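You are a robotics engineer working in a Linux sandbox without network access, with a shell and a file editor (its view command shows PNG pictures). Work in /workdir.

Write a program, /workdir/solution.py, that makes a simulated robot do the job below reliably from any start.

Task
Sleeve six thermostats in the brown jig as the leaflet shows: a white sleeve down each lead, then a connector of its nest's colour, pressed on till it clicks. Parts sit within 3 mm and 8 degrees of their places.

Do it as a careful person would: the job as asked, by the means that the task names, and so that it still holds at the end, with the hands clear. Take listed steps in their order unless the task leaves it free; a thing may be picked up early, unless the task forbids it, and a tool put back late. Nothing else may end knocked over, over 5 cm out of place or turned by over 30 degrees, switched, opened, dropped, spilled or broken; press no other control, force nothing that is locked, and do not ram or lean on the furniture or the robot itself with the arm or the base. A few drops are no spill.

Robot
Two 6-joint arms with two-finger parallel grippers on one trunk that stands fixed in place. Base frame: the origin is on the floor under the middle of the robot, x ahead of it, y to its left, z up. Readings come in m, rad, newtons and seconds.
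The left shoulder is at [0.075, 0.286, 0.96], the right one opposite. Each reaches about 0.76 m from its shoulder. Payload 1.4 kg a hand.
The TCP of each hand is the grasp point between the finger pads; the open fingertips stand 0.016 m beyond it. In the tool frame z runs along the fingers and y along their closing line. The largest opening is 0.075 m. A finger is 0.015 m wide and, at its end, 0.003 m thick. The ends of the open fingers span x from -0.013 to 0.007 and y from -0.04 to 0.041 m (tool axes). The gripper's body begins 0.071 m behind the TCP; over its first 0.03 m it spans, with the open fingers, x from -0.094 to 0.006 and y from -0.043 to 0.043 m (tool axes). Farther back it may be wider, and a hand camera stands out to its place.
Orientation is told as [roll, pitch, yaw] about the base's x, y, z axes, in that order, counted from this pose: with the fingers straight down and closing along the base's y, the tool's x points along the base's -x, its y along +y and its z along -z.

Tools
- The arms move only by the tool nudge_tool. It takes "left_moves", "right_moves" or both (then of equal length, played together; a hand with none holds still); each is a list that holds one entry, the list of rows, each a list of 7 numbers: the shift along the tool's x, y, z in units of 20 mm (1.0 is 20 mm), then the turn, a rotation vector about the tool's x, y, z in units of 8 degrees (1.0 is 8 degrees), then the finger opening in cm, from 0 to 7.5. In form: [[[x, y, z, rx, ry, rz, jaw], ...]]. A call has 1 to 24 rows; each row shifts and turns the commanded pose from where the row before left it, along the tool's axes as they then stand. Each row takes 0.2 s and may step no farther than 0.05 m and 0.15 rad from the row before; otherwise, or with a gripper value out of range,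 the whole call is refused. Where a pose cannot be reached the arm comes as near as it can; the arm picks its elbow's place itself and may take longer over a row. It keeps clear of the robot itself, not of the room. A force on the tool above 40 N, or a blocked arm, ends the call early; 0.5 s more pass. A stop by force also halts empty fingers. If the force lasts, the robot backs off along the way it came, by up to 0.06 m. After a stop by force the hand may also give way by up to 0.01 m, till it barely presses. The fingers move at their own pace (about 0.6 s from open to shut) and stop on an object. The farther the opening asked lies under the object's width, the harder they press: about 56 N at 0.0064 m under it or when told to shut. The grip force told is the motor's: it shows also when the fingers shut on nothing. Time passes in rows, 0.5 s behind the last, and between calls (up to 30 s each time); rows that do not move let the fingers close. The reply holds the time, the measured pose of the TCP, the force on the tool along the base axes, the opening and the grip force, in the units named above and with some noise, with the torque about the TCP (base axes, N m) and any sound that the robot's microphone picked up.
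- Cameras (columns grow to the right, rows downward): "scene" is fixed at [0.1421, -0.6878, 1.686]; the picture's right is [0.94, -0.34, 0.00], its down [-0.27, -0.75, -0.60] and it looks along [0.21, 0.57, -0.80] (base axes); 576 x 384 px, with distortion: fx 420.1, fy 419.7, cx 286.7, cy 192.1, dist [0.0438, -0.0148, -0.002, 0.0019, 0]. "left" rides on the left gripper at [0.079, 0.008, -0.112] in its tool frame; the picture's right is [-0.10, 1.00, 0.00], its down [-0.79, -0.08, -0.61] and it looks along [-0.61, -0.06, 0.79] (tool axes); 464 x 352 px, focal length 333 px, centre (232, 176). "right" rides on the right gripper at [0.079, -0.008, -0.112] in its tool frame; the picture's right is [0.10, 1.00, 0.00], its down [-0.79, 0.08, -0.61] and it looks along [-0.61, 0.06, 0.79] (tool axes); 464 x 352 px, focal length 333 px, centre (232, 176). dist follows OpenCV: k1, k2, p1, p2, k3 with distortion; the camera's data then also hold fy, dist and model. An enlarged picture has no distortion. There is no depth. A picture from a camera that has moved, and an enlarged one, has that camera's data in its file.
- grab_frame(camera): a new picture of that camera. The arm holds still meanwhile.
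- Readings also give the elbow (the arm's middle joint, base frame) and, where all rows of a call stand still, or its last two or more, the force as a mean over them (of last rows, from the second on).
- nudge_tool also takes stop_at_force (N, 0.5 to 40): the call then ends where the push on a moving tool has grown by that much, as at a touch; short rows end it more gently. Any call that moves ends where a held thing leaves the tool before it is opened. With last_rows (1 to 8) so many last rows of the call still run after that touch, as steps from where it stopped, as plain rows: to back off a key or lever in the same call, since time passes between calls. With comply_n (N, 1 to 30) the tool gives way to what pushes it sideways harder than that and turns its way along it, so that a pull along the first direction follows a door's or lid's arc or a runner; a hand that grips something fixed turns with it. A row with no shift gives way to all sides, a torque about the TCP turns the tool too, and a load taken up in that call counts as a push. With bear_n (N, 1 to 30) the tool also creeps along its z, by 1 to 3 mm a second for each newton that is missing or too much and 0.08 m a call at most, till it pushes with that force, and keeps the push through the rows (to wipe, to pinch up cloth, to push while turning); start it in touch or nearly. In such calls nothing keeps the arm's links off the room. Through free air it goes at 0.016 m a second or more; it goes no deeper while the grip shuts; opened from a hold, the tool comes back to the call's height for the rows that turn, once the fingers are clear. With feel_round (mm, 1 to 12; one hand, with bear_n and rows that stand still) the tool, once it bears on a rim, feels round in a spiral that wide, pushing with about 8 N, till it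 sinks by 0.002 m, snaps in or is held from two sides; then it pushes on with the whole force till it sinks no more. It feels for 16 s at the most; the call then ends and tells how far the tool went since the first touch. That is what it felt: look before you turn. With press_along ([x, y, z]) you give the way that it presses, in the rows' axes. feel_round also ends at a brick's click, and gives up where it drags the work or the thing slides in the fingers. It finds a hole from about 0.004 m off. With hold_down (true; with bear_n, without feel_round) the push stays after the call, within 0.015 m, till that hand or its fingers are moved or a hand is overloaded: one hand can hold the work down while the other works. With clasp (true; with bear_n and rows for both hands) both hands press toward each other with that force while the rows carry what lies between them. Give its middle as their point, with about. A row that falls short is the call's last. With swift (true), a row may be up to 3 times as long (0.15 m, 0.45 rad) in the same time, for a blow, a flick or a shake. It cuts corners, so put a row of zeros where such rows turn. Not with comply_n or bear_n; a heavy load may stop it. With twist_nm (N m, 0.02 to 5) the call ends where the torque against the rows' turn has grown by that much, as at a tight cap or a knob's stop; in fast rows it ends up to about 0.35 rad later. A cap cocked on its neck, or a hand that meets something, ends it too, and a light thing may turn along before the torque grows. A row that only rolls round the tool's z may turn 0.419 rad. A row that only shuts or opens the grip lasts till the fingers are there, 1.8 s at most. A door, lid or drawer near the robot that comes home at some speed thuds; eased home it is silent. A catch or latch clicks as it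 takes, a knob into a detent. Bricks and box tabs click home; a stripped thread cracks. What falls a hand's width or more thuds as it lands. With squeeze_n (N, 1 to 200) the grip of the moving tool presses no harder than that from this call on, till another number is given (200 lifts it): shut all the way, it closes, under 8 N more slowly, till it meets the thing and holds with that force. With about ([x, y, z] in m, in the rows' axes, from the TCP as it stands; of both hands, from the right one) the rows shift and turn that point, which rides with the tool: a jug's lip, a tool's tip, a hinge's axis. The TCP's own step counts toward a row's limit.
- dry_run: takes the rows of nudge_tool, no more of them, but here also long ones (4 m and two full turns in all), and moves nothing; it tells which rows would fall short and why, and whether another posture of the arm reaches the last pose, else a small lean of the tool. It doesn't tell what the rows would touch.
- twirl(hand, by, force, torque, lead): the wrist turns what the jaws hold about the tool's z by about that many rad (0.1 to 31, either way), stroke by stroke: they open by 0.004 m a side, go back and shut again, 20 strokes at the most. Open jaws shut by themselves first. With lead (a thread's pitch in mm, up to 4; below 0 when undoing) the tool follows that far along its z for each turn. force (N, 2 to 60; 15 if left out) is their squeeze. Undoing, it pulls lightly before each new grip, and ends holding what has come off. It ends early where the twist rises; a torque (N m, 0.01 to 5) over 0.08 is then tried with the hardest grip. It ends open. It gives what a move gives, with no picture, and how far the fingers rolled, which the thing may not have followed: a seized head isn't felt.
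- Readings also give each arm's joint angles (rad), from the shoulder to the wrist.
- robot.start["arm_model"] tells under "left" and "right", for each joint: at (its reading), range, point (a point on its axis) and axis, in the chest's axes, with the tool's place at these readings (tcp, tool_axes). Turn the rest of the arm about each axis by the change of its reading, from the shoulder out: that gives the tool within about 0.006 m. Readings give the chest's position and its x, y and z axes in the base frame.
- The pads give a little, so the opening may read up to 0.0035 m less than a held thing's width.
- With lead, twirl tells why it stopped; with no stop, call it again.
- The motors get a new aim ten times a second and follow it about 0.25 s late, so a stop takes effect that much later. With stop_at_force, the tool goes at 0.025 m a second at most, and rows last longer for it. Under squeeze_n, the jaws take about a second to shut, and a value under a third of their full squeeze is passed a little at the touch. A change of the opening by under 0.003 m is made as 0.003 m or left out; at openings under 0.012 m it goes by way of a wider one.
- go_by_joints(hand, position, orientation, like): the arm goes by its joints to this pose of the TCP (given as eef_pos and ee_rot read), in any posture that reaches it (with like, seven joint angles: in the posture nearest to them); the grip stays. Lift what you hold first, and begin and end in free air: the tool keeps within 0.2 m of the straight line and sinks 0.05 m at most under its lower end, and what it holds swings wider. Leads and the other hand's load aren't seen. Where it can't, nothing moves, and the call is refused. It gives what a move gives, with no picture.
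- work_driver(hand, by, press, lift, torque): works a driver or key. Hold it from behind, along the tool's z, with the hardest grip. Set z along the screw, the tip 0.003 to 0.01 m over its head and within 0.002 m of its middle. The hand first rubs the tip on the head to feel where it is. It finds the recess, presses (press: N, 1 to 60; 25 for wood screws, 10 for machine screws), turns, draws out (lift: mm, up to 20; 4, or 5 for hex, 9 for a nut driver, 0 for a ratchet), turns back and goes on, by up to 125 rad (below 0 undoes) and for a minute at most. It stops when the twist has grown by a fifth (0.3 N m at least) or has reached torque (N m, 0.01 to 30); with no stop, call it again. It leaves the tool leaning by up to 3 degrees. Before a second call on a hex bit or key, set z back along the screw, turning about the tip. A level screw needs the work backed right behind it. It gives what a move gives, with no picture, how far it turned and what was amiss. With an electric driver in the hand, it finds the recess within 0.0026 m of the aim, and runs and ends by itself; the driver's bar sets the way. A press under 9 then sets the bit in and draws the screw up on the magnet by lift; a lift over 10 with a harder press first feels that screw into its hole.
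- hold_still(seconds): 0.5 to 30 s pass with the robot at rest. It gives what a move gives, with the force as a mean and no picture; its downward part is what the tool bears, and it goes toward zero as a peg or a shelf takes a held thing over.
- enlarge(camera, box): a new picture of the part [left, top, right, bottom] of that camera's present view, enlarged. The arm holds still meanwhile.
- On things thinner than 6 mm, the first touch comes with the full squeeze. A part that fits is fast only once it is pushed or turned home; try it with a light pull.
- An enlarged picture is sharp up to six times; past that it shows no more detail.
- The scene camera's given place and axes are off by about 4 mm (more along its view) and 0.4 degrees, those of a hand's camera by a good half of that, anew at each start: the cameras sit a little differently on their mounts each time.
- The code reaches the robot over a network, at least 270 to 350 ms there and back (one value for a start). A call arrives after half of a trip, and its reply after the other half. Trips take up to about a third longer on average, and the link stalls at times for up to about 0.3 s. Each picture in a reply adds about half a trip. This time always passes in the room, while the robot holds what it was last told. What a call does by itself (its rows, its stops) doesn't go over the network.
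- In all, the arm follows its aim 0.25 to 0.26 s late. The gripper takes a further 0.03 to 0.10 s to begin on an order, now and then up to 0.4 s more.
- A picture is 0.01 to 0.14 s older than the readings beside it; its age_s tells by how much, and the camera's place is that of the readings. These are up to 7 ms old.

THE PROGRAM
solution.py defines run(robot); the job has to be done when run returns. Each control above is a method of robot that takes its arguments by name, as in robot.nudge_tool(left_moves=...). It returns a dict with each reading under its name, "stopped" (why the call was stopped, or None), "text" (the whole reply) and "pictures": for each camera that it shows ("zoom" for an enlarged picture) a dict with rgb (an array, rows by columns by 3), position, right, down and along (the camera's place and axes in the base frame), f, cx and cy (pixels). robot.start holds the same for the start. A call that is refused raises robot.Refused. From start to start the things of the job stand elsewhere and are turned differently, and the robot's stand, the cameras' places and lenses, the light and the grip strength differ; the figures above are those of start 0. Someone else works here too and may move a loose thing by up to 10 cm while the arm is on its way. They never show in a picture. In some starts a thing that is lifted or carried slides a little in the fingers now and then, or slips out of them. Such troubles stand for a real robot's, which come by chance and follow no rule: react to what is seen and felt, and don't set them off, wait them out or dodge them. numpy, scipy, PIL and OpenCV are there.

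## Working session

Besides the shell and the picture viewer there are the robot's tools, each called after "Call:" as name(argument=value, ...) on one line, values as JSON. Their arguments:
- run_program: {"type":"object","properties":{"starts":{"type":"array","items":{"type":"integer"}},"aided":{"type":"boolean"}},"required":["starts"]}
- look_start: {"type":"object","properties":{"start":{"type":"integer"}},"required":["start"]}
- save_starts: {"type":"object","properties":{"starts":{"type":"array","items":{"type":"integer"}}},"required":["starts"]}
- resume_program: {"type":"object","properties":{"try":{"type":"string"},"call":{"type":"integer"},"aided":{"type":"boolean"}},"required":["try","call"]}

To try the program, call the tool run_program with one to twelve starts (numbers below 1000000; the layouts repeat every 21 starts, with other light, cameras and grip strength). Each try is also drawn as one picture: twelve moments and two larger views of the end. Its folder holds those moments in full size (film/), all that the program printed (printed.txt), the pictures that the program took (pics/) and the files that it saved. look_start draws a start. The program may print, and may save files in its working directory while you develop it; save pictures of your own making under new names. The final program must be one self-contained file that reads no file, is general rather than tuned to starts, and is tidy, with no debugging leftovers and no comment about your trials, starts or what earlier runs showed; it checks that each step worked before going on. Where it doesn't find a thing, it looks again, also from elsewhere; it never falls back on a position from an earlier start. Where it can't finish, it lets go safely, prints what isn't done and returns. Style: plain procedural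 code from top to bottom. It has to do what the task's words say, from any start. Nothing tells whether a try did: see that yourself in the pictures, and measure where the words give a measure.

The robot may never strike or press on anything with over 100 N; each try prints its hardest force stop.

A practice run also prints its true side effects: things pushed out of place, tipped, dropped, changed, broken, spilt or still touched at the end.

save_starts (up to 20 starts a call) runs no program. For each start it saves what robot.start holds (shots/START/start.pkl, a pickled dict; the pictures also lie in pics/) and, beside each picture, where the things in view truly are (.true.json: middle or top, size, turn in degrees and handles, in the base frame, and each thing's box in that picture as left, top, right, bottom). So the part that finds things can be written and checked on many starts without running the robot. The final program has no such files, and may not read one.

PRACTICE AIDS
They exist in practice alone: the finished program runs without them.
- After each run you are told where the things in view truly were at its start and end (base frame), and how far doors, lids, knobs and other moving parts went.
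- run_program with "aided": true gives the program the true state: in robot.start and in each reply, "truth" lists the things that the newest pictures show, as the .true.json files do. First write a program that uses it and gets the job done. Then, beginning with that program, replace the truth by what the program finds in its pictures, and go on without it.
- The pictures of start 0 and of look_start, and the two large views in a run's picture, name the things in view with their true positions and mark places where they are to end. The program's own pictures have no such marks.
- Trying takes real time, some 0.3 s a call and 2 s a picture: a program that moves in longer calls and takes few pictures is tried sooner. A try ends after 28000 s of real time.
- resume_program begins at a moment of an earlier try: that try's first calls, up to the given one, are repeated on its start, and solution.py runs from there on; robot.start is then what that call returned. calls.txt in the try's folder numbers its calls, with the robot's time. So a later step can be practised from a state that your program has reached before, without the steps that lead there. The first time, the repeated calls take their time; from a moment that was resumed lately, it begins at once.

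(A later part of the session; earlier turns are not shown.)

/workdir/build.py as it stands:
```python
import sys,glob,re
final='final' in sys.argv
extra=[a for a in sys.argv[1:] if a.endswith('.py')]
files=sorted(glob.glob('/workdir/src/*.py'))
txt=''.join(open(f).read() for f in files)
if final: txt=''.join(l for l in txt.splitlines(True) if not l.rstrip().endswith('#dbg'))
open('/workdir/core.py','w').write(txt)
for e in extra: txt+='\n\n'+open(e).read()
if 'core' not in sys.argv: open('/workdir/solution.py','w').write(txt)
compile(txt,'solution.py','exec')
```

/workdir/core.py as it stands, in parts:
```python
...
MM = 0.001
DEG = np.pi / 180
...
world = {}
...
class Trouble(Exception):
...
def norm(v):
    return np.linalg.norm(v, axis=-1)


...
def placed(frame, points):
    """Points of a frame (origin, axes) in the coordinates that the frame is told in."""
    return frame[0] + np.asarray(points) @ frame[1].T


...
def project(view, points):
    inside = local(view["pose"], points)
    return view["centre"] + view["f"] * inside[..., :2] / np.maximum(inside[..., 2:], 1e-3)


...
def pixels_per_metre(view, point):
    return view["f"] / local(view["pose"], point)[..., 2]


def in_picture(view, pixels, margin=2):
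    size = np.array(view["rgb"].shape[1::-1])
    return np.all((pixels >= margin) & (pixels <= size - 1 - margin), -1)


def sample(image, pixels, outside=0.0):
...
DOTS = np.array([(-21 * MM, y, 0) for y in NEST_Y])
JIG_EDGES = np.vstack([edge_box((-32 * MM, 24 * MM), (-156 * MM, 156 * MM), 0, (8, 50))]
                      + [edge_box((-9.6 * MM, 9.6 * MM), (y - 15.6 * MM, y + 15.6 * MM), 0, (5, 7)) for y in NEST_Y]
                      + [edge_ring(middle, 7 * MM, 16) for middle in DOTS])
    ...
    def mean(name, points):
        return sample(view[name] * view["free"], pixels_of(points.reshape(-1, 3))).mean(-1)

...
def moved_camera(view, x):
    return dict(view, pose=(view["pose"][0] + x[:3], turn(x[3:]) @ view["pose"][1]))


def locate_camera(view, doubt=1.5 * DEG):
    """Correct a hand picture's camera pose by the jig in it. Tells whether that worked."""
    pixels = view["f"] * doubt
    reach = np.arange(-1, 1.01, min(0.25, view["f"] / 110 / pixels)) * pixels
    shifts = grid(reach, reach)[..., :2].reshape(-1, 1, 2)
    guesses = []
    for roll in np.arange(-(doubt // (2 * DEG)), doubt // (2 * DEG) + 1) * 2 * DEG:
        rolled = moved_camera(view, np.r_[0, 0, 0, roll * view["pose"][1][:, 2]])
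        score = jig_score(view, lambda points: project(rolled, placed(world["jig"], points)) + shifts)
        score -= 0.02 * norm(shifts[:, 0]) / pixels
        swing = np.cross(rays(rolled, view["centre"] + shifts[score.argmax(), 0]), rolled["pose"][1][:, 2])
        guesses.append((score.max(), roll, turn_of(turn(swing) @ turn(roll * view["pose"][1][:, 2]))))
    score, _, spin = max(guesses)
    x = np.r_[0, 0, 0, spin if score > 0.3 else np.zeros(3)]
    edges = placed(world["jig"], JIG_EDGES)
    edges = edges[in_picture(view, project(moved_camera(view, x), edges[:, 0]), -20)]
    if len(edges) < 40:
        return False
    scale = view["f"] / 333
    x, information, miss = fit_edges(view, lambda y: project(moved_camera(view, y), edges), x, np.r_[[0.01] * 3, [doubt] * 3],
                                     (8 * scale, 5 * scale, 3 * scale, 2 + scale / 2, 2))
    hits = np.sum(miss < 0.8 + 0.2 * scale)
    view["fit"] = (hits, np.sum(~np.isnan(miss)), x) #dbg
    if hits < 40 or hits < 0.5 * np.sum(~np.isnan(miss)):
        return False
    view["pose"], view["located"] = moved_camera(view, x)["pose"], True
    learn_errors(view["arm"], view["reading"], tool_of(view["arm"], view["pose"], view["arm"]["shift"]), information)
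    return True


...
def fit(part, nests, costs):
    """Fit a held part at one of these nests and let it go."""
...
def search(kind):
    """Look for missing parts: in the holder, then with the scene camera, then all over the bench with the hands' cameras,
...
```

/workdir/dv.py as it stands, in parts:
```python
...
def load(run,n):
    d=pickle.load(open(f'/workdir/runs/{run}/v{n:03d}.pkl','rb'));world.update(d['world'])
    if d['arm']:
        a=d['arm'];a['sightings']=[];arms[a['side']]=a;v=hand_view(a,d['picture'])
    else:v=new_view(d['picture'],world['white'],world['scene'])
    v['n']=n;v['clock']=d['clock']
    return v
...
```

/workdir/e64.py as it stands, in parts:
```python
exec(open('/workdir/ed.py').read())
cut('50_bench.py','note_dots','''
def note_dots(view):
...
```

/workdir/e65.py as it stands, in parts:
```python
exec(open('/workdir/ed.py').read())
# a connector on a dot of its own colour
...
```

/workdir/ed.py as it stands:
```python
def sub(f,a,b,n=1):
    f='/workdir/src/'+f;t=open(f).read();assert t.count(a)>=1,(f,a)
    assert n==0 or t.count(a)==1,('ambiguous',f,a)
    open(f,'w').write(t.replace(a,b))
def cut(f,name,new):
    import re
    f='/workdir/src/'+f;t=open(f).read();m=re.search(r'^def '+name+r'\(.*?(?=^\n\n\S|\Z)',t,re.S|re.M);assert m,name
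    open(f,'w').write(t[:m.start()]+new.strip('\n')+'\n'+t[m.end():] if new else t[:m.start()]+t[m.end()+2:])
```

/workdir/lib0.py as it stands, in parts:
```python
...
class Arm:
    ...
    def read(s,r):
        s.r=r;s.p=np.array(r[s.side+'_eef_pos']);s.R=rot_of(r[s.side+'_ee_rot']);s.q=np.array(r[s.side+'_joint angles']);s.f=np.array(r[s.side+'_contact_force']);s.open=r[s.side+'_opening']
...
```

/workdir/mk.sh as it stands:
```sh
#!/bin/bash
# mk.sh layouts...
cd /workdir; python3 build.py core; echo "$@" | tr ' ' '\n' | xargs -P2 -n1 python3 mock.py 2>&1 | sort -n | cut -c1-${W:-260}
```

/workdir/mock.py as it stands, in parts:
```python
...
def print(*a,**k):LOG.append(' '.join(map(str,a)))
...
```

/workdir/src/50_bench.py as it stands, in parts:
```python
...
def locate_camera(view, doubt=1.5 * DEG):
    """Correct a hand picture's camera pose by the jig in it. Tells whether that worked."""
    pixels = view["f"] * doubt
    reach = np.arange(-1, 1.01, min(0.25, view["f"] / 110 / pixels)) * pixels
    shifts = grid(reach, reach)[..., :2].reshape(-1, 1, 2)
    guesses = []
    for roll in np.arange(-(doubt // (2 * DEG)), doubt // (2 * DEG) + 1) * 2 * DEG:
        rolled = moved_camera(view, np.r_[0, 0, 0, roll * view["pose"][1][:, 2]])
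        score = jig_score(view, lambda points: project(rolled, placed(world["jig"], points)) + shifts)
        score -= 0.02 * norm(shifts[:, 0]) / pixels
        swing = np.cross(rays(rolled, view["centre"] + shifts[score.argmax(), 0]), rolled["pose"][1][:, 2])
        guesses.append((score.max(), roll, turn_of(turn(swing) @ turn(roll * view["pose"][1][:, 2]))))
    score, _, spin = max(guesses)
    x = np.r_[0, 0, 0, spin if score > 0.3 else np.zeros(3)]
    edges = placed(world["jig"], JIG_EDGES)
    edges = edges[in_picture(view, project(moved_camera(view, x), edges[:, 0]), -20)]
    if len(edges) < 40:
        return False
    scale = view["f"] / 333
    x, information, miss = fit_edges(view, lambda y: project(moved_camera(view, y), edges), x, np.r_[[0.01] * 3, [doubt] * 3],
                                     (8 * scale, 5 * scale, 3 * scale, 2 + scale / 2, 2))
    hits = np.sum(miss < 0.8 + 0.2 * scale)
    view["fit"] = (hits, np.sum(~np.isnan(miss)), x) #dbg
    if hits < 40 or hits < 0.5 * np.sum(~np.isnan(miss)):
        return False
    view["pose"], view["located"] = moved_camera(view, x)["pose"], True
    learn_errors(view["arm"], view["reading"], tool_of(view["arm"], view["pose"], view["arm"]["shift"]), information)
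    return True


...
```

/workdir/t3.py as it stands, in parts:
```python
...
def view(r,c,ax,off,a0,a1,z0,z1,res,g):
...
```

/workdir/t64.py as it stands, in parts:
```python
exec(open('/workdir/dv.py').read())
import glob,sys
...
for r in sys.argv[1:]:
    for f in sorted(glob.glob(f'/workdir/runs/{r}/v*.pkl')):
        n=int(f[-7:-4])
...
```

```bash
cd /workdir && cp core.py core_old.py && python3 - <<'EOF'
exec(open('/workdir/ed.py').read())
sub('50_bench.py','''    x = np.r_[0, 0, 0, spin if score > 0.3 else np.zeros(3)]
''','''    x = np.r_[0, 0, 0, spin]
    dots = project(moved_camera(view, x), placed(world["jig"], DOTS))
    if score < 0.3 or not np.any(in_picture(view, dots) & (sample(view["free"], dots) > 0.5)):
        # A bare strip of the jig fits nearly anywhere.
        x = np.zeros(6)
''')
EOF
python3 build.py core && cat > t65.py <<'EOF'
exec(open('/workdir/dv.py').read())
import glob,sys,re
src=open('/workdir/core_old.py').read()
m=re.search(r'^def locate_camera\(.*?(?=^\n\n\S|\Z)',src,re.S|re.M)
exec(m.group(0).replace('def locate_camera','def locate_old'))
for r in sys.argv[1:]:
    for f in sorted(glob.glob(f'/workdir/runs/{r}/v*.pkl')):
        n=int(f[-7:-4])
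        d=pickle.load(open(f,'rb'))
        if not d['arm'] or 'jig' not in d['world'] or n<25: continue
        v=load(r,n)
        E=placed(world['jig'],JIG_EDGES)[:,0]
        px=project(v,E);vis=in_picture(v,px,4)&(sample(v['free'],px)>0.99)
        if vis.sum()<20: continue
        D=project(v,placed(world['jig'],DOTS));nd=(in_picture(v,D,30)&(sample(v['free'],D)>0.99)).sum()
        if nd>0: continue
        doubt=(2 if v['f']<345 else 1)*DEG
        c=E[vis].mean(0);a=project(v,c);sc=pixels_per_metre(v,c)*MM
        ok=locate_camera(v,doubt);b=project(v,c);fit=v.get('fit',(0,0))
        w=load(r,n);ok2=locate_old(w,doubt);b2=project(w,c);fit2=w.get('fit',(0,0))
        if ok!=ok2 or norm(b-b2)/sc>0.5 or norm(b-a)/sc>4:print(r,n,'f %d'%v['f'],'vis',vis.sum(),'new',ok,fit[0],fit[1],'%.1f mm'%(norm(b-a)/sc),'old',ok2,fit2[0],fit2[1],'%.1f mm'%(norm(b2-a)/sc))
EOF
(python3 t65.py 052_start6300 052_start6311 052_start6303 052_start6308 > o1.txt & python3 t65.py 052_start6313 052_start6317 052_start6306 052_start6320 >o2.txt; wait); cat o1.txt o2.txt
```

```text
052_start6300 165 f 1592 vis 79 new True 50 70 2.7 mm old True 62 69 4.0 mm
052_start6300 167 f 1605 vis 81 new True 68 78 4.1 mm old True 69 78 4.2 mm
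052_start6300 169 f 1605 vis 81 new True 69 76 4.0 mm old True 54 74 2.6 mm
052_start6300 171 f 1609 vis 97 new True 78 92 4.1 mm old True 77 92 4.2 mm
052_start6300 348 f 332 vis 95 new True 73 93 0.6 mm old True 66 92 15.6 mm
052_start6311 40 f 332 vis 65 new True 66 70 7.7 mm old True 66 70 7.7 mm
052_start6311 281 f 332 vis 33 new False 31 31 0.0 mm old True 50 78 12.1 mm
052_start6311 349 f 332 vis 70 new True 53 67 0.8 mm old True 52 73 15.5 mm
052_start6303 207 f 746 vis 53 new True 41 59 3.2 mm old False 35 60 0.0 mm
052_start6313 52 f 332 vis 35 new True 42 42 4.0 mm old True 42 42 4.0 mm
052_start6313 313 f 332 vis 83 new True 61 80 1.0 mm old True 58 79 14.9 mm
052_start6317 39 f 332 vis 50 new False 33 53 0.0 mm old True 55 55 7.1 mm
052_start6317 41 f 332 vis 59 new True 62 62 1.5 mm old False 23 69 0.0 mm
052_start6317 105 f 332 vis 129 new True 96 106 9.3 mm old True 96 106 9.3 mm
052_start6317 372 f 332 vis 81 new True 55 75 2.1 mm old True 53 78 14.8 mm
052_start6317 402 f 332 vis 89 new True 66 84 2.2 mm old True 55 92 11.7 mm
052_start6320 172 f 1605 vis 73 new True 56 74 1.8 mm old True 67 71 0.9 mm
052_start6320 227 f 332 vis 65 new True 56 64 1.5 mm old True 52 67 14.5 mm
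```

```bash
cd /workdir && cat src/75_fit.py
```

```text
# ---------------------------------------------------------------- fitting the parts

# How far the joints give under a torque (rad per N m): at their motors, which the readings show, and beyond them.
MOTOR_GIVE = 1 / np.array([350, 350, 350, 13, 13, 13])
HIDDEN_GIVE = np.array([1.2, 1.2, 1.2, 5, 5, 5]) * 1e-3


def in_nest(nest, *kinds):
    return [part for part in world["parts"] if part.get("nest") == nest and (part["kind"] in kinds or not kinds)]


def post_watcher(part, nest, unlike):
    """Bring the free hand's camera to where it sees the work at a nest from the side, or else make way for the scene camera.

    Returns the watch: the arm whose camera it is (None for the scene camera) and its line of sight. None if no camera can see.
    """
    arm = arms[part["held"]]
    watcher, spot = other_arm(arm), work_spots(part["kind"], nest)[0]
    watcher["jaw"] = WATCHING_JAW
    for number, (_, pose) in zip(range(65), watch_poses(arm, part, nest, tool_pose(arm), unlike)):
        if np.sqrt(number) % 1 == 0 and find_way(watcher, pose):
            travel(watcher, *pose)
            return dict(arm=watcher, sight=unit(spot - camera_of(watcher)["pose"][0]))
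    park(watcher)
    if (np.isfinite(watching_cost(world["scene"][0], arm, part, nest, tool_pose(arm))[0])
            and not blocked(world["scene"][0], spot, balls_of(watcher, tool_pose(watcher), WATCHING_JAW)).any()):
        return dict(arm=None, sight=unit(spot - world["scene"][0]))
    return None


def measure_thermostat(arm, watch, part):
    """Find where the held thermostat is over the jig. Its lead can only tilt between the pads."""
    tool = tool_pose(arm)
    foot, axes = carried(tool, part["grip"])
    closing = tool[1][:, 1]
    part["frame"] = (foot, turn(np.cross(axes[:, 2], unit(axes[:, 2] - (axes[:, 2] @ closing) * closing))) @ axes)
    views = [look_closely(who, middle_of(part), 0.125) for who in [arm] + ([watch["arm"]] if watch else [])]
    views = [unhidden(view, part) for view in views if not view["arm"] or locate_camera(view, 1 * DEG)]
    tool = tool_pose(arm)
    part["frame"] = (placed(tool, part["grip"][0]), part["frame"][1])
    ways = freedom(5 * MM * np.eye(3), [0.03 * closing, 0.2 * UP])
    frame, quality = fit_part(views, part, ways, 5 * MM) if len(views) > 1 else (None, 0)
    if quality < 0.7 and views:
        frame, quality = max((fit_part([view], part, across_sight(view, part), 5 * MM) for view in views), key=lambda fit: fit[1])
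    log("  thermostat", [view["n"] for view in views], frame and (frame[0] - part["frame"][0]) / MM, frame and turn_of(frame[1] @ part["frame"][1].T) / DEG, quality) #dbg
    if quality < 0.55:
        raise Trouble("the thermostat in the hand could not be made out")
    part["frame"] = frame
    note_grip(arm, part, grip_of(tool, part))


def seat(arm, watch, part, nest):
    """Put the held thermostat into its nest."""
    foot, axes = nest_frame(nest)
    for _ in range(4):
        before = carried(tool_pose(arm), part["grip"])
        measure_thermostat(arm, watch, part)
        over = foot + 8 * MM * UP
        settle(arm, *tool_for((over, axes), part["grip"]), about=over, tries=4)
        if norm(flat(part["frame"][0] - before[0])) < 1.2 * MM and norm(flat(part["frame"][0] - foot)) < 4 * MM:
            break
    for radius in (2 * MM, 3 * MM, 0):
        lower(arm, part["grip"][0], foot, 14 * MM)
        if not radius or placed(tool_pose(arm), part["grip"][0])[2] < foot[2] + 1.5 * MM:
            break
        wiggle(arm, foot, radius, 2.5 * DEG)
        ease_off(arm)
    ease_off(arm)
    measure_thermostat(arm, watch, part)
    off, spin = part["frame"][0] - foot, turn_of(part["frame"][1] @ axes.T)
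    log("seated?", off / MM, spin / DEG) #dbg
    if norm(flat(off)) > 2.5 * MM or off[2] > 3 * MM or norm(spin) > 6 * DEG:
        raise Trouble("the thermostat did not go into its nest")


def find_sleeved_lead(view, sleeve_top, top):
    """How far a lead that comes out of a sleeve lies aside, and how clearly it shows. Either may be lost in its background."""
    side = across_view(view, top)

    def lead(near, reach):
        _, aside, clear = find_rod(view, sleeve_top + near * side + 1 * MM * UP, top + near * side, LEAD_RADIUS, reach, 0.5 * MM)
        return near + aside, clear

    def sleeve(near, reach):
        _, aside, clear = find_rod(view, sleeve_top + near * side - 30 * MM * UP, sleeve_top + near * side, SLEEVE_RADIUS, reach, 1 * MM)
        return near + aside, clear

    by_lead, by_sleeve = lead(0, 6 * MM), sleeve(0, 6 * MM)
    inner, outer = max((by_lead, sleeve(by_lead[0], 1 * MM)), (lead(by_sleeve[0], 1 * MM), by_sleeve),
                       key=lambda pair: pair[0][1] + pair[1][1])
    log("      sleeved", np.array(inner) / (MM, 1), np.array(outer) / (MM, 1)) #dbg
    return inner if inner[1] > min(outer[1], 0.55) else outer


def lead_correction(view, kind, tip, foot):
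    """The shift that puts a picture's camera right, told by where a lead shows in it under a part's foot."""
    top, ends = tip + (min(foot[2] - tip[2], 0) - 2 * MM) * UP, []
    if kind == "connector":
        ends.append((tip - (LEAD_TOP - SLEEVE_FOOT - SLEEVE_LENGTH) * UP, SLEEVE_RADIUS))
        aside, clear = find_sleeved_lead(view, ends[0][0], top)
    else:
        _, aside, clear = find_rod(view, top - 30 * MM * UP, top, LEAD_RADIUS, 6 * MM, 1 * MM)
    log("    lead", view["n"], aside / MM, clear) #dbg
    if clear < 0.45:
        raise Trouble("the lead does not show")
    shift = -aside * across_view(view, tip)
    if foot[2] - tip[2] > 1 * MM + CONNECTOR_RADIUS * np.tan(np.arcsin(unit(view["pose"][0] - tip)[2])) * (kind == "connector"):
        ends.append((tip - 0.8 * MM * UP, LEAD_RADIUS))
    for end, radius in ends:
        _, below, plain = find_end(shifted(view, shift), (end, turn([np.pi, 0, 0])), radius, 8 * MM, (0.9 * MM, 6 * MM))
        log("      end", radius / MM, below / MM, plain) #dbg
        if plain > 0.45:
            return shift + below * UP
    return shift


def shifted(view, shift):
    return dict(view, pose=(view["pose"][0] + shift, view["pose"][1]))


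def measure_over(arm, watch, part, tip, reach):
    """Find by two cameras where the held sleeve or connector is, as measured from a lead. Returns by how much it was off."""
    frame, kind = carried(tool_pose(arm), part["grip"]), part["kind"]
    axis = frame[1][:, 2]
    radius, length = (SLEEVE_RADIUS, 22 * MM) if kind == "sleeve" else (CONNECTOR_RADIUS, 7 * MM)
    views = [look_closely(who, (tip + frame[0]) / 2 - 5 * MM * UP, 0.1) for who in (arm, watch["arm"])]
    if "shift" not in watch:
        watch["shift"] = lead_correction(views[1], kind, tip, frame[0])
    ways, misses, leans = [], [], []
    for view in (shifted(views[0], lead_correction(views[0], kind, tip, frame[0])), shifted(views[1], watch["shift"])):
        side = across_view(view, tip)
        beside, above, quality = find_end(view, frame, radius, min(length, 8 * MM), (reach, (2 if kind == "sleeve" else 1.3) * reach))
        foot, lean = frame[0] + beside * side + above * axis, 0
        if kind == "sleeve" or view["arm"] is not arm:
            low, high, clear = find_rod(view, foot + 0.5 * MM * axis, foot + length * axis, radius, 2 * MM, 0.25 * length)
            if clear > 0.5:
                beside, lean = beside + low, (high - low) / length
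        log("  over", view["n"], "part", beside / MM, above / MM, lean / DEG, quality) #dbg
        if quality < (0.55 + 0.15 * ramp(abs(lean), 4 * DEG, 10 * DEG) if kind == "sleeve" else 0.5):
            raise Trouble("the end of the %s does not show" % kind)
        upward = np.cross(unit(tip - view["pose"][0]), side)
        ways += [side, 0.1 * upward]
        misses += [beside, 0.1 * above * (upward @ axis)]
        leans += [lean if kind == "sleeve" else np.clip(lean * ramp(abs(lean), 0.5 * DEG, 4 * DEG), -6 * DEG, 6 * DEG), 0]
    shift = np.linalg.lstsq(ways, misses, rcond=None)[0]
    spin = np.cross(axis, np.linalg.lstsq(ways, leans, rcond=None)[0])
    part["frame"] = (frame[0] + shift, turn(spin) @ frame[1])
    note_grip(arm, part, grip_of(tool_pose(arm), part))
    log("  foot", (part["frame"][0] - tip) / MM, part["frame"][1][:2, 2] / DEG) #dbg
    return norm(flat(shift))


def upright_over(arm, part, foot):
    """The tool pose near the present one in which the held part stands upright at foot."""
    frame = carried(tool_pose(arm), part["grip"])
    return tool_for((foot, turn(np.cross(frame[1][:, 2], UP)) @ frame[1]), part["grip"])


def start_on_lead(arm, watch, part, tip, depth):
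    """Bring the held part's lower end over a lead's tip and down onto it."""
    if watch is None:
        raise Trouble("no second camera can see the lead")
    over = tip + 4 * MM * UP
    for number in range(5):
        surprise = measure_over(arm, watch, part, tip, (4 if number else 9) * MM)
        settle(arm, *upright_over(arm, part, over), 0.6 * MM, about=over, tries=4)
        if number and surprise < 1.3 * MM:
            break
    else:
        raise Trouble("the cameras do not agree on where the %s is" % part["kind"])
    lower(arm, part["grip"][0], tip, placed(tool_pose(arm), part["grip"][0])[2] - tip[2] + depth)


def set_on_lead(arm, watch, part, tip):
    """Put the held connector's mouth over a lead. Once on, it would draw the thermostat out of its nest if it were lifted
    again, so a picture that is at odds with the hand's own way does not count."""
    start_on_lead(arm, watch, part, tip, 6 * MM)
    grip = part["grip"]
    try:
        believable = measure_over(arm, watch, part, tip, 5 * MM) < 2.5 * MM
    except Trouble:
        believable = False
    if not believable:
        note_grip(arm, part, grip)
        part["frame"] = carried(tool_pose(arm), grip)
    log("on lead?", (part["frame"][0] - tip) / MM, believable) #dbg
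    if part["frame"][0][2] > tip[2] - 1 * MM:
        raise Trouble("the connector did not go onto the lead")


def thread(arm, watch, part, nest):
    """Slide the held sleeve down a lead, as far as the hand can go."""
    tip = lead_tip(nest)
    start_on_lead(arm, watch, part, tip, 9 * MM)
    measure_over(arm, watch, part, tip, 5 * MM)
    off = part["frame"][0] - tip
    log("on lead?", off / MM) #dbg
    if norm(flat(off)) > 2.5 * MM or off[2] > -3.5 * MM:
        raise Trouble("the sleeve did not go onto the lead")
    p, axes = tool_pose(arm)
    drops = np.linspace(0, part["frame"][0][2] - fitted_frame("sleeve", nest)[0][2] - 4 * MM, 15)
    path = (p - drops[:, None] * UP, np.array([axes] * len(drops)))
    near, far = clearance(dict(arm, load=None), *path, 0.016, [part] + in_nest(nest))
    free = np.cumprod((near > 2 * MM) & (far > 3 * MM) & (joint_room(arm, *path) > 0.03)).sum()
    lower(arm, part["grip"][0], tip, max(drops[free - 1] if free else 0, 12 * MM), 7 * MM)


def give_under_push(arm, tool, point, give):
    """Shift of a point of the hand, and the hand's turn, by which the joints give when it pushes down with one newton."""
    basis = error_basis(arm, *tool)[:, :6]
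    basis[:3] += np.cross(basis[3:].T, point - tool[0]).T
    return basis @ (give * -basis[2])


def pressing_cost(arm, tool, nest):
    """What speaks against pressing a connector home in this pose: the command has to lead the soft arm by far, and it can
    pass neither into the robot's body nor beyond a joint's stop."""
    give = give_under_push(arm, tool, lead_tip(nest), MOTOR_GIVE + HIDDEN_GIVE)
    aims = [moved_frame(tool, push * give, lead_tip(nest)) for push in (14, 20, 26)]
    middles, radii = arm_balls(arm, *stacked([reading_for(arm, *aim) for aim in aims]))
    gaps = np.min([box_gap(middles, *box) - radii for box in ROBOT_BODY], (0, 2))
    softness = norm(give_under_push(arm, tool, tool[0], MOTOR_GIVE)[:3])
    return ((gaps < 0) | (joint_room(arm, *stacked(aims)) < 0)) @ (3, 2, 1) + 4 * ramp(softness, 3.2 * MM, 4.8 * MM)


def take_push_off(arm, unloaded):
    """Bring the command back to the hand after a press; the hand must not rise beyond this pose and draw the work along."""
    for pose in straight(arm["aim"], reading_for(arm, *unloaded), 0.008, 0.04):
        play(arm, [pose], 1)
        if tool_pose(arm)[0][2] > unloaded[0][2] + 1.5 * MM and arm["force"][2] < 3:
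            log("  unloaded early", norm(arm["aim"][0] - arm["reading"][0]) / MM) #dbg
            arm["aim"] = arm["reading"]
            return


def press(arm, watch, part, nest):
    """Press the held connector down its lead till it clicks, keeping it straight as the arm gives."""
    tip = lead_tip(nest)
    foot, push, sunk, resting, clicked, on_the_tip = part["frame"][0], 3.0, 0.0, 0, False, False
    part["nest"] = nest
    hidden_before, strayed = give_under_push(arm, tool_pose(arm), foot, HIDDEN_GIVE) * push, np.zeros(3)
    while push < 36 and resting < 2 and norm(flat(foot - tip)) < 5 * MM and not (on_the_tip and push > 10):
        frame = carried(tool_pose(arm), part["grip"])
        more = 1 if norm(flat(foot - tip)) > 3 * MM else 4 if arm["force"][2] < 20 else 3
        hidden_now = give_under_push(arm, tool_pose(arm), frame[0], HIDDEN_GIVE) * push - hidden_before
        axis = turn(-hidden_now[3:]) @ frame[1][:, 2]
        ahead = give_under_push(arm, tool_pose(arm), frame[0], MOTOR_GIVE + HIDDEN_GIVE) * more
        if norm(arm["aim"][0] + ahead[:3] - arm["reading"][0]) > 0.088:
            break
        reply = step(arm, ahead[:3] + flat(tip - frame[0] + hidden_now[:3] - strayed) - sunk * UP,
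                     ahead[3:] + 0.7 * np.cross(axis, UP), frame[0], pace=0.004, rest=2)
        clicked = clicked or "snap" in reply["text"] or "click" in reply["text"]
        if reply["stopped"]:
            break
        push += more
        hidden_now = give_under_push(arm, tool_pose(arm), foot, HIDDEN_GIVE) * push - hidden_before
        guess = placed(tool_pose(arm), part["grip"][0]) - hidden_now[:3]
        guess, height, quality = flat(guess + strayed) + (foot[2] - 2 * MM) * UP, foot[2], 0
        if watch:
            view = shifted(look_closely(watch["arm"], tip - 5 * MM * UP, 0.1), watch["shift"])
            beside, above, quality = find_end(view, (guess, np.eye(3)), CONNECTOR_RADIUS, 6 * MM, (3.5 * MM, 6 * MM))
            if quality > 0.45:
                strayed += beside * across_view(view, tip)
                guess, height = guess + beside * across_view(view, tip), guess[2] + above
        sunk, foot = max(foot[2] - height, 0), flat(guess) + height * UP
        on_the_tip = not clicked and quality > 0.45 and foot[2] > tip[2] - 3.2 * MM and push < 12
        resting += clicked or foot[2] < tip[2] - CONNECTOR_DEPTH + 1 * MM
        log("  press", world.get("shots"), push, (foot - tip) / MM, strayed / MM, quality, arm["force"], norm(arm["aim"][0] - arm["reading"][0]) / MM) #dbg
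        if clicked and foot[2] < tip[2] - CONNECTOR_DEPTH + 1.5 * MM or "out of reach" in reply["text"]:
            break
    depth = max(tip[2] - foot[2], CONNECTOR_DEPTH if clicked or not watch else 0)
    take_push_off(arm, upright_over(arm, part, tip - (depth + 1 * MM) * UP))
    settle(arm, *upright_over(arm, part, flat(tip) + placed(tool_pose(arm), part["grip"][0])[2] * UP), 1.2 * MM, tries=3)
    if on_the_tip or not clicked and foot[2] < tip[2] - CONNECTOR_DEPTH - 4 * MM:
        del part["nest"]
        raise Trouble("the connector is on the lead's tip or beside it")
    part["clicked"] = clicked


def fit(part, nests, costs):
    """Fit a held part at one of these nests and let it go."""
    arm, kind, grip, failures = arms[part["held"]], part["kind"], part["grip"], []
    while len(failures) < (8 if kind == "sleeve" else 4):
        move = plan_fitting(part, nests, costs, failures)
        if move is None:
            break
        nest, watch = move["nest"], None
        log("FIT", kind, nest, move["cost"], pitch_of(move["over"][1]) / DEG) #dbg
        try:
            travel(arm, *move["over"])
            world["doubted"].add(nest)
            watch = post_watcher(part, nest, [failure["watch"]["sight"] for failure in failures if failure["watch"]])
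            if kind == "thermostat":
                seat(arm, watch, part, nest)
            elif kind == "sleeve":
                thread(arm, watch, part, nest)
            else:
                set_on_lead(arm, watch, part, lead_tip(nest))
                press(arm, watch, part, nest)
        except Trouble as trouble:
            log("TROUBLE in fit:", trouble) #dbg
            if "nest" in part or arm["load"] is None:
                raise
            failures.append(dict(move, watch=watch))
            step(arm, max(move["over"][0][2] - tool_pose(arm)[0][2], 0) * UP, pace=0.004, rest=1)
            note_grip(arm, part, grip)
        else:
            return leave_fitted(part, nest)
    raise Trouble("the %s could not be fitted" % kind)


def leave_fitted(part, nest):
    """Let go of a part that is in its nest or on its lead, and have it checked."""
    part.update(nest=nest, good=False)
    world["doubted"].add(nest)
    let_go(arms[part["held"]], part, fitted_frame(part["kind"], nest))


def press_again(part):
    """Take hold of a connector that is on its lead but not home, and press it anew."""
    part["fails"] += 1
    world["doubted"].add(part["nest"])
    move = choose_move(part, fitting_goals(part, [part["nest"]])[0], 0,
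                       judge=lambda arm, pose, _: pressing_cost(arm, pose, part["nest"]))
    if move is None:
        raise Trouble("the connector cannot be reached on its lead")
    log("PRESS AGAIN", part["nest"], move["arm"]["side"]) #dbg
    go_and_look(move["arm"], middle_of(part), in_nest(part["nest"]), elevation=40 * DEG)
    grasp(part, move)
    press(move["arm"], None, part, part["nest"])
    leave_fitted(part, part["nest"])


def as_it_should_be(view, part):
    """Whether a picture shows a fitted part in its place; None if it does not show it at all."""
    foot, axes = fitted_frame(part["kind"], part["nest"])
    if part["kind"] == "sleeve":
        sleeve, lead = (find_rod(view, foot + 8 * MM * UP, foot + 58 * MM * UP, radius, 3 * MM, 2 * MM)[2]
                        for radius in (SLEEVE_RADIUS, LEAD_RADIUS))
        log("  verify sleeve", view["n"], sleeve, lead) #dbg
        return sleeve > max(lead - 0.03, 0.5) or None
    ways = ON_LEVEL if part["kind"] == "thermostat" else freedom([5 * MM * across_view(view, foot), 8 * MM * UP])
    frame, quality = fit_part([unhidden(view, part)], dict(part, frame=(foot, axes)), ways, 6 * MM)
    log("  verify", part["kind"], view["n"], (frame[0] - foot) / MM, turn_of(frame[1] @ axes.T)[2] / DEG, quality, part.get("clicked")) #dbg
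    if quality < 0.5:
        return None
    if part["kind"] == "thermostat":
        return norm(frame[0] - foot) < 2.8 * MM and norm(turn_of(frame[1] @ axes.T)) < 7 * DEG
    part["frame"] = (foot + (frame[0] - foot)[2] * UP, axes)
    return norm(flat(frame[0] - foot)) < 4 * MM and frame[0][2] - foot[2] < (4 if part.get("clicked") else 2.2) * MM


def sits_askew(view, nest):
    """Whether the lead in a nest leans, as it does if its thermostat has one side up on the rim."""
    low, high, clear = find_rod(view, *(nest_frame(nest)[0] + np.outer((14, 64), MM * UP)), LEAD_RADIUS, 6 * MM, 8 * MM)
    log("  lean", view["n"], (high - low) / MM, clear) #dbg
    return clear > 0.65 and abs(high - low) > 1.8 * MM


def verify(nest):
    """Look at the part that was fitted last at a nest, from more sides if it does not look right, and note what is amiss."""
    part = max(in_nest(nest), key=lambda one: KINDS.index(one["kind"]))
    target, elevation = middle_of(part), (60 if part["kind"] == "thermostat" else 35) * DEG
    sights, verdicts = [], []
    while len(sights) < 3 and not any(verdicts):
        arm = best_eye(target, in_nest(nest), sights, elevation)
        go_and_look(arm, target, in_nest(nest), sights, elevation=elevation)
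        view = look_closely(arm, target, 0.13)
        if part["kind"] == "thermostat":
            locate_camera(view, 1 * DEG)
            if sits_askew(view, nest):
                verdicts = [False]
                break
        sights.append(unit(target - view["pose"][0]))
        verdicts.append(as_it_should_be(view, part))
    part["good"] = any(verdicts)
    log("VERIFIED" if part["good"] else "AMISS", part["kind"], nest, verdicts) #dbg
    if not part["good"] and part["kind"] == "thermostat":
        del part["nest"]
    elif all(verdict is None for verdict in verdicts):
        forget(part)
```

```bash
cd /workdir && python3 - <<'EOF'
exec(open('/workdir/ed.py').read())
sub('50_bench.py','''    x = np.r_[0, 0, 0, spin]
    dots = project(moved_camera(view, x), placed(world["jig"], DOTS))
    if score < 0.3 or not np.any(in_picture(view, dots) & (sample(view["free"], dots) > 0.5)):
        # A bare strip of the jig fits nearly anywhere.
        x = np.zeros(6)
''','''    x, scale = np.r_[0, 0, 0, spin], view["f"] / 333
    # A strip of the jig without a dot, at the rim of a wide picture, fits nearly anywhere.
    dots = project(moved_camera(view, x), placed(world["jig"], DOTS))
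    if score < 0.3 or (scale < 1.2 and sample(view["free"], dots).max() < 0.5):
        x = np.zeros(6)
''')
sub('50_bench.py','''    scale = view["f"] / 333
    x, information''','''    x, information''')
EOF
python3 build.py core && (python3 t65.py 052_start6300 052_start6311 > o1.txt & python3 t65.py 052_start6313 052_start6317 >o2.txt; wait); cat o1.txt o2.txt; ./mk.sh 3 7 8 10
```

```text
052_start6300 165 f 1592 vis 79 new True 62 69 4.0 mm old True 62 69 4.0 mm
052_start6300 167 f 1605 vis 81 new True 69 78 4.2 mm old True 69 78 4.2 mm
052_start6300 171 f 1609 vis 97 new True 77 92 4.2 mm old True 77 92 4.2 mm
052_start6300 348 f 332 vis 95 new True 73 93 0.6 mm old True 66 92 15.6 mm
052_start6311 40 f 332 vis 65 new True 66 70 7.7 mm old True 66 70 7.7 mm
052_start6311 281 f 332 vis 33 new False 31 31 0.0 mm old True 50 78 12.1 mm
052_start6311 349 f 332 vis 70 new True 53 67 0.8 mm old True 52 73 15.5 mm
052_start6313 52 f 332 vis 35 new True 42 42 4.0 mm old True 42 42 4.0 mm
052_start6313 313 f 332 vis 83 new True 61 80 1.0 mm old True 58 79 14.9 mm
052_start6317 39 f 332 vis 50 new True 55 55 7.1 mm old True 55 55 7.1 mm
052_start6317 105 f 332 vis 129 new True 96 106 9.3 mm old True 96 106 9.3 mm
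052_start6317 372 f 332 vis 81 new True 55 75 2.1 mm old True 53 78 14.8 mm
052_start6317 402 f 332 vis 89 new True 66 84 2.2 mm old True 55 92 11.7 mm
3 nests 333333 t 1649 cpu 133 aside 4 reach 0 amiss 0 {}
7 nests 333333 t 1700 cpu 135 aside 6 reach 0 amiss 0 {}
8 nests 333333 t 1668 cpu 149 aside 6 reach 0 amiss 0 {}
10 nests 333333 t 1781 cpu 146 aside 6 reach 0 amiss 0 {}
```

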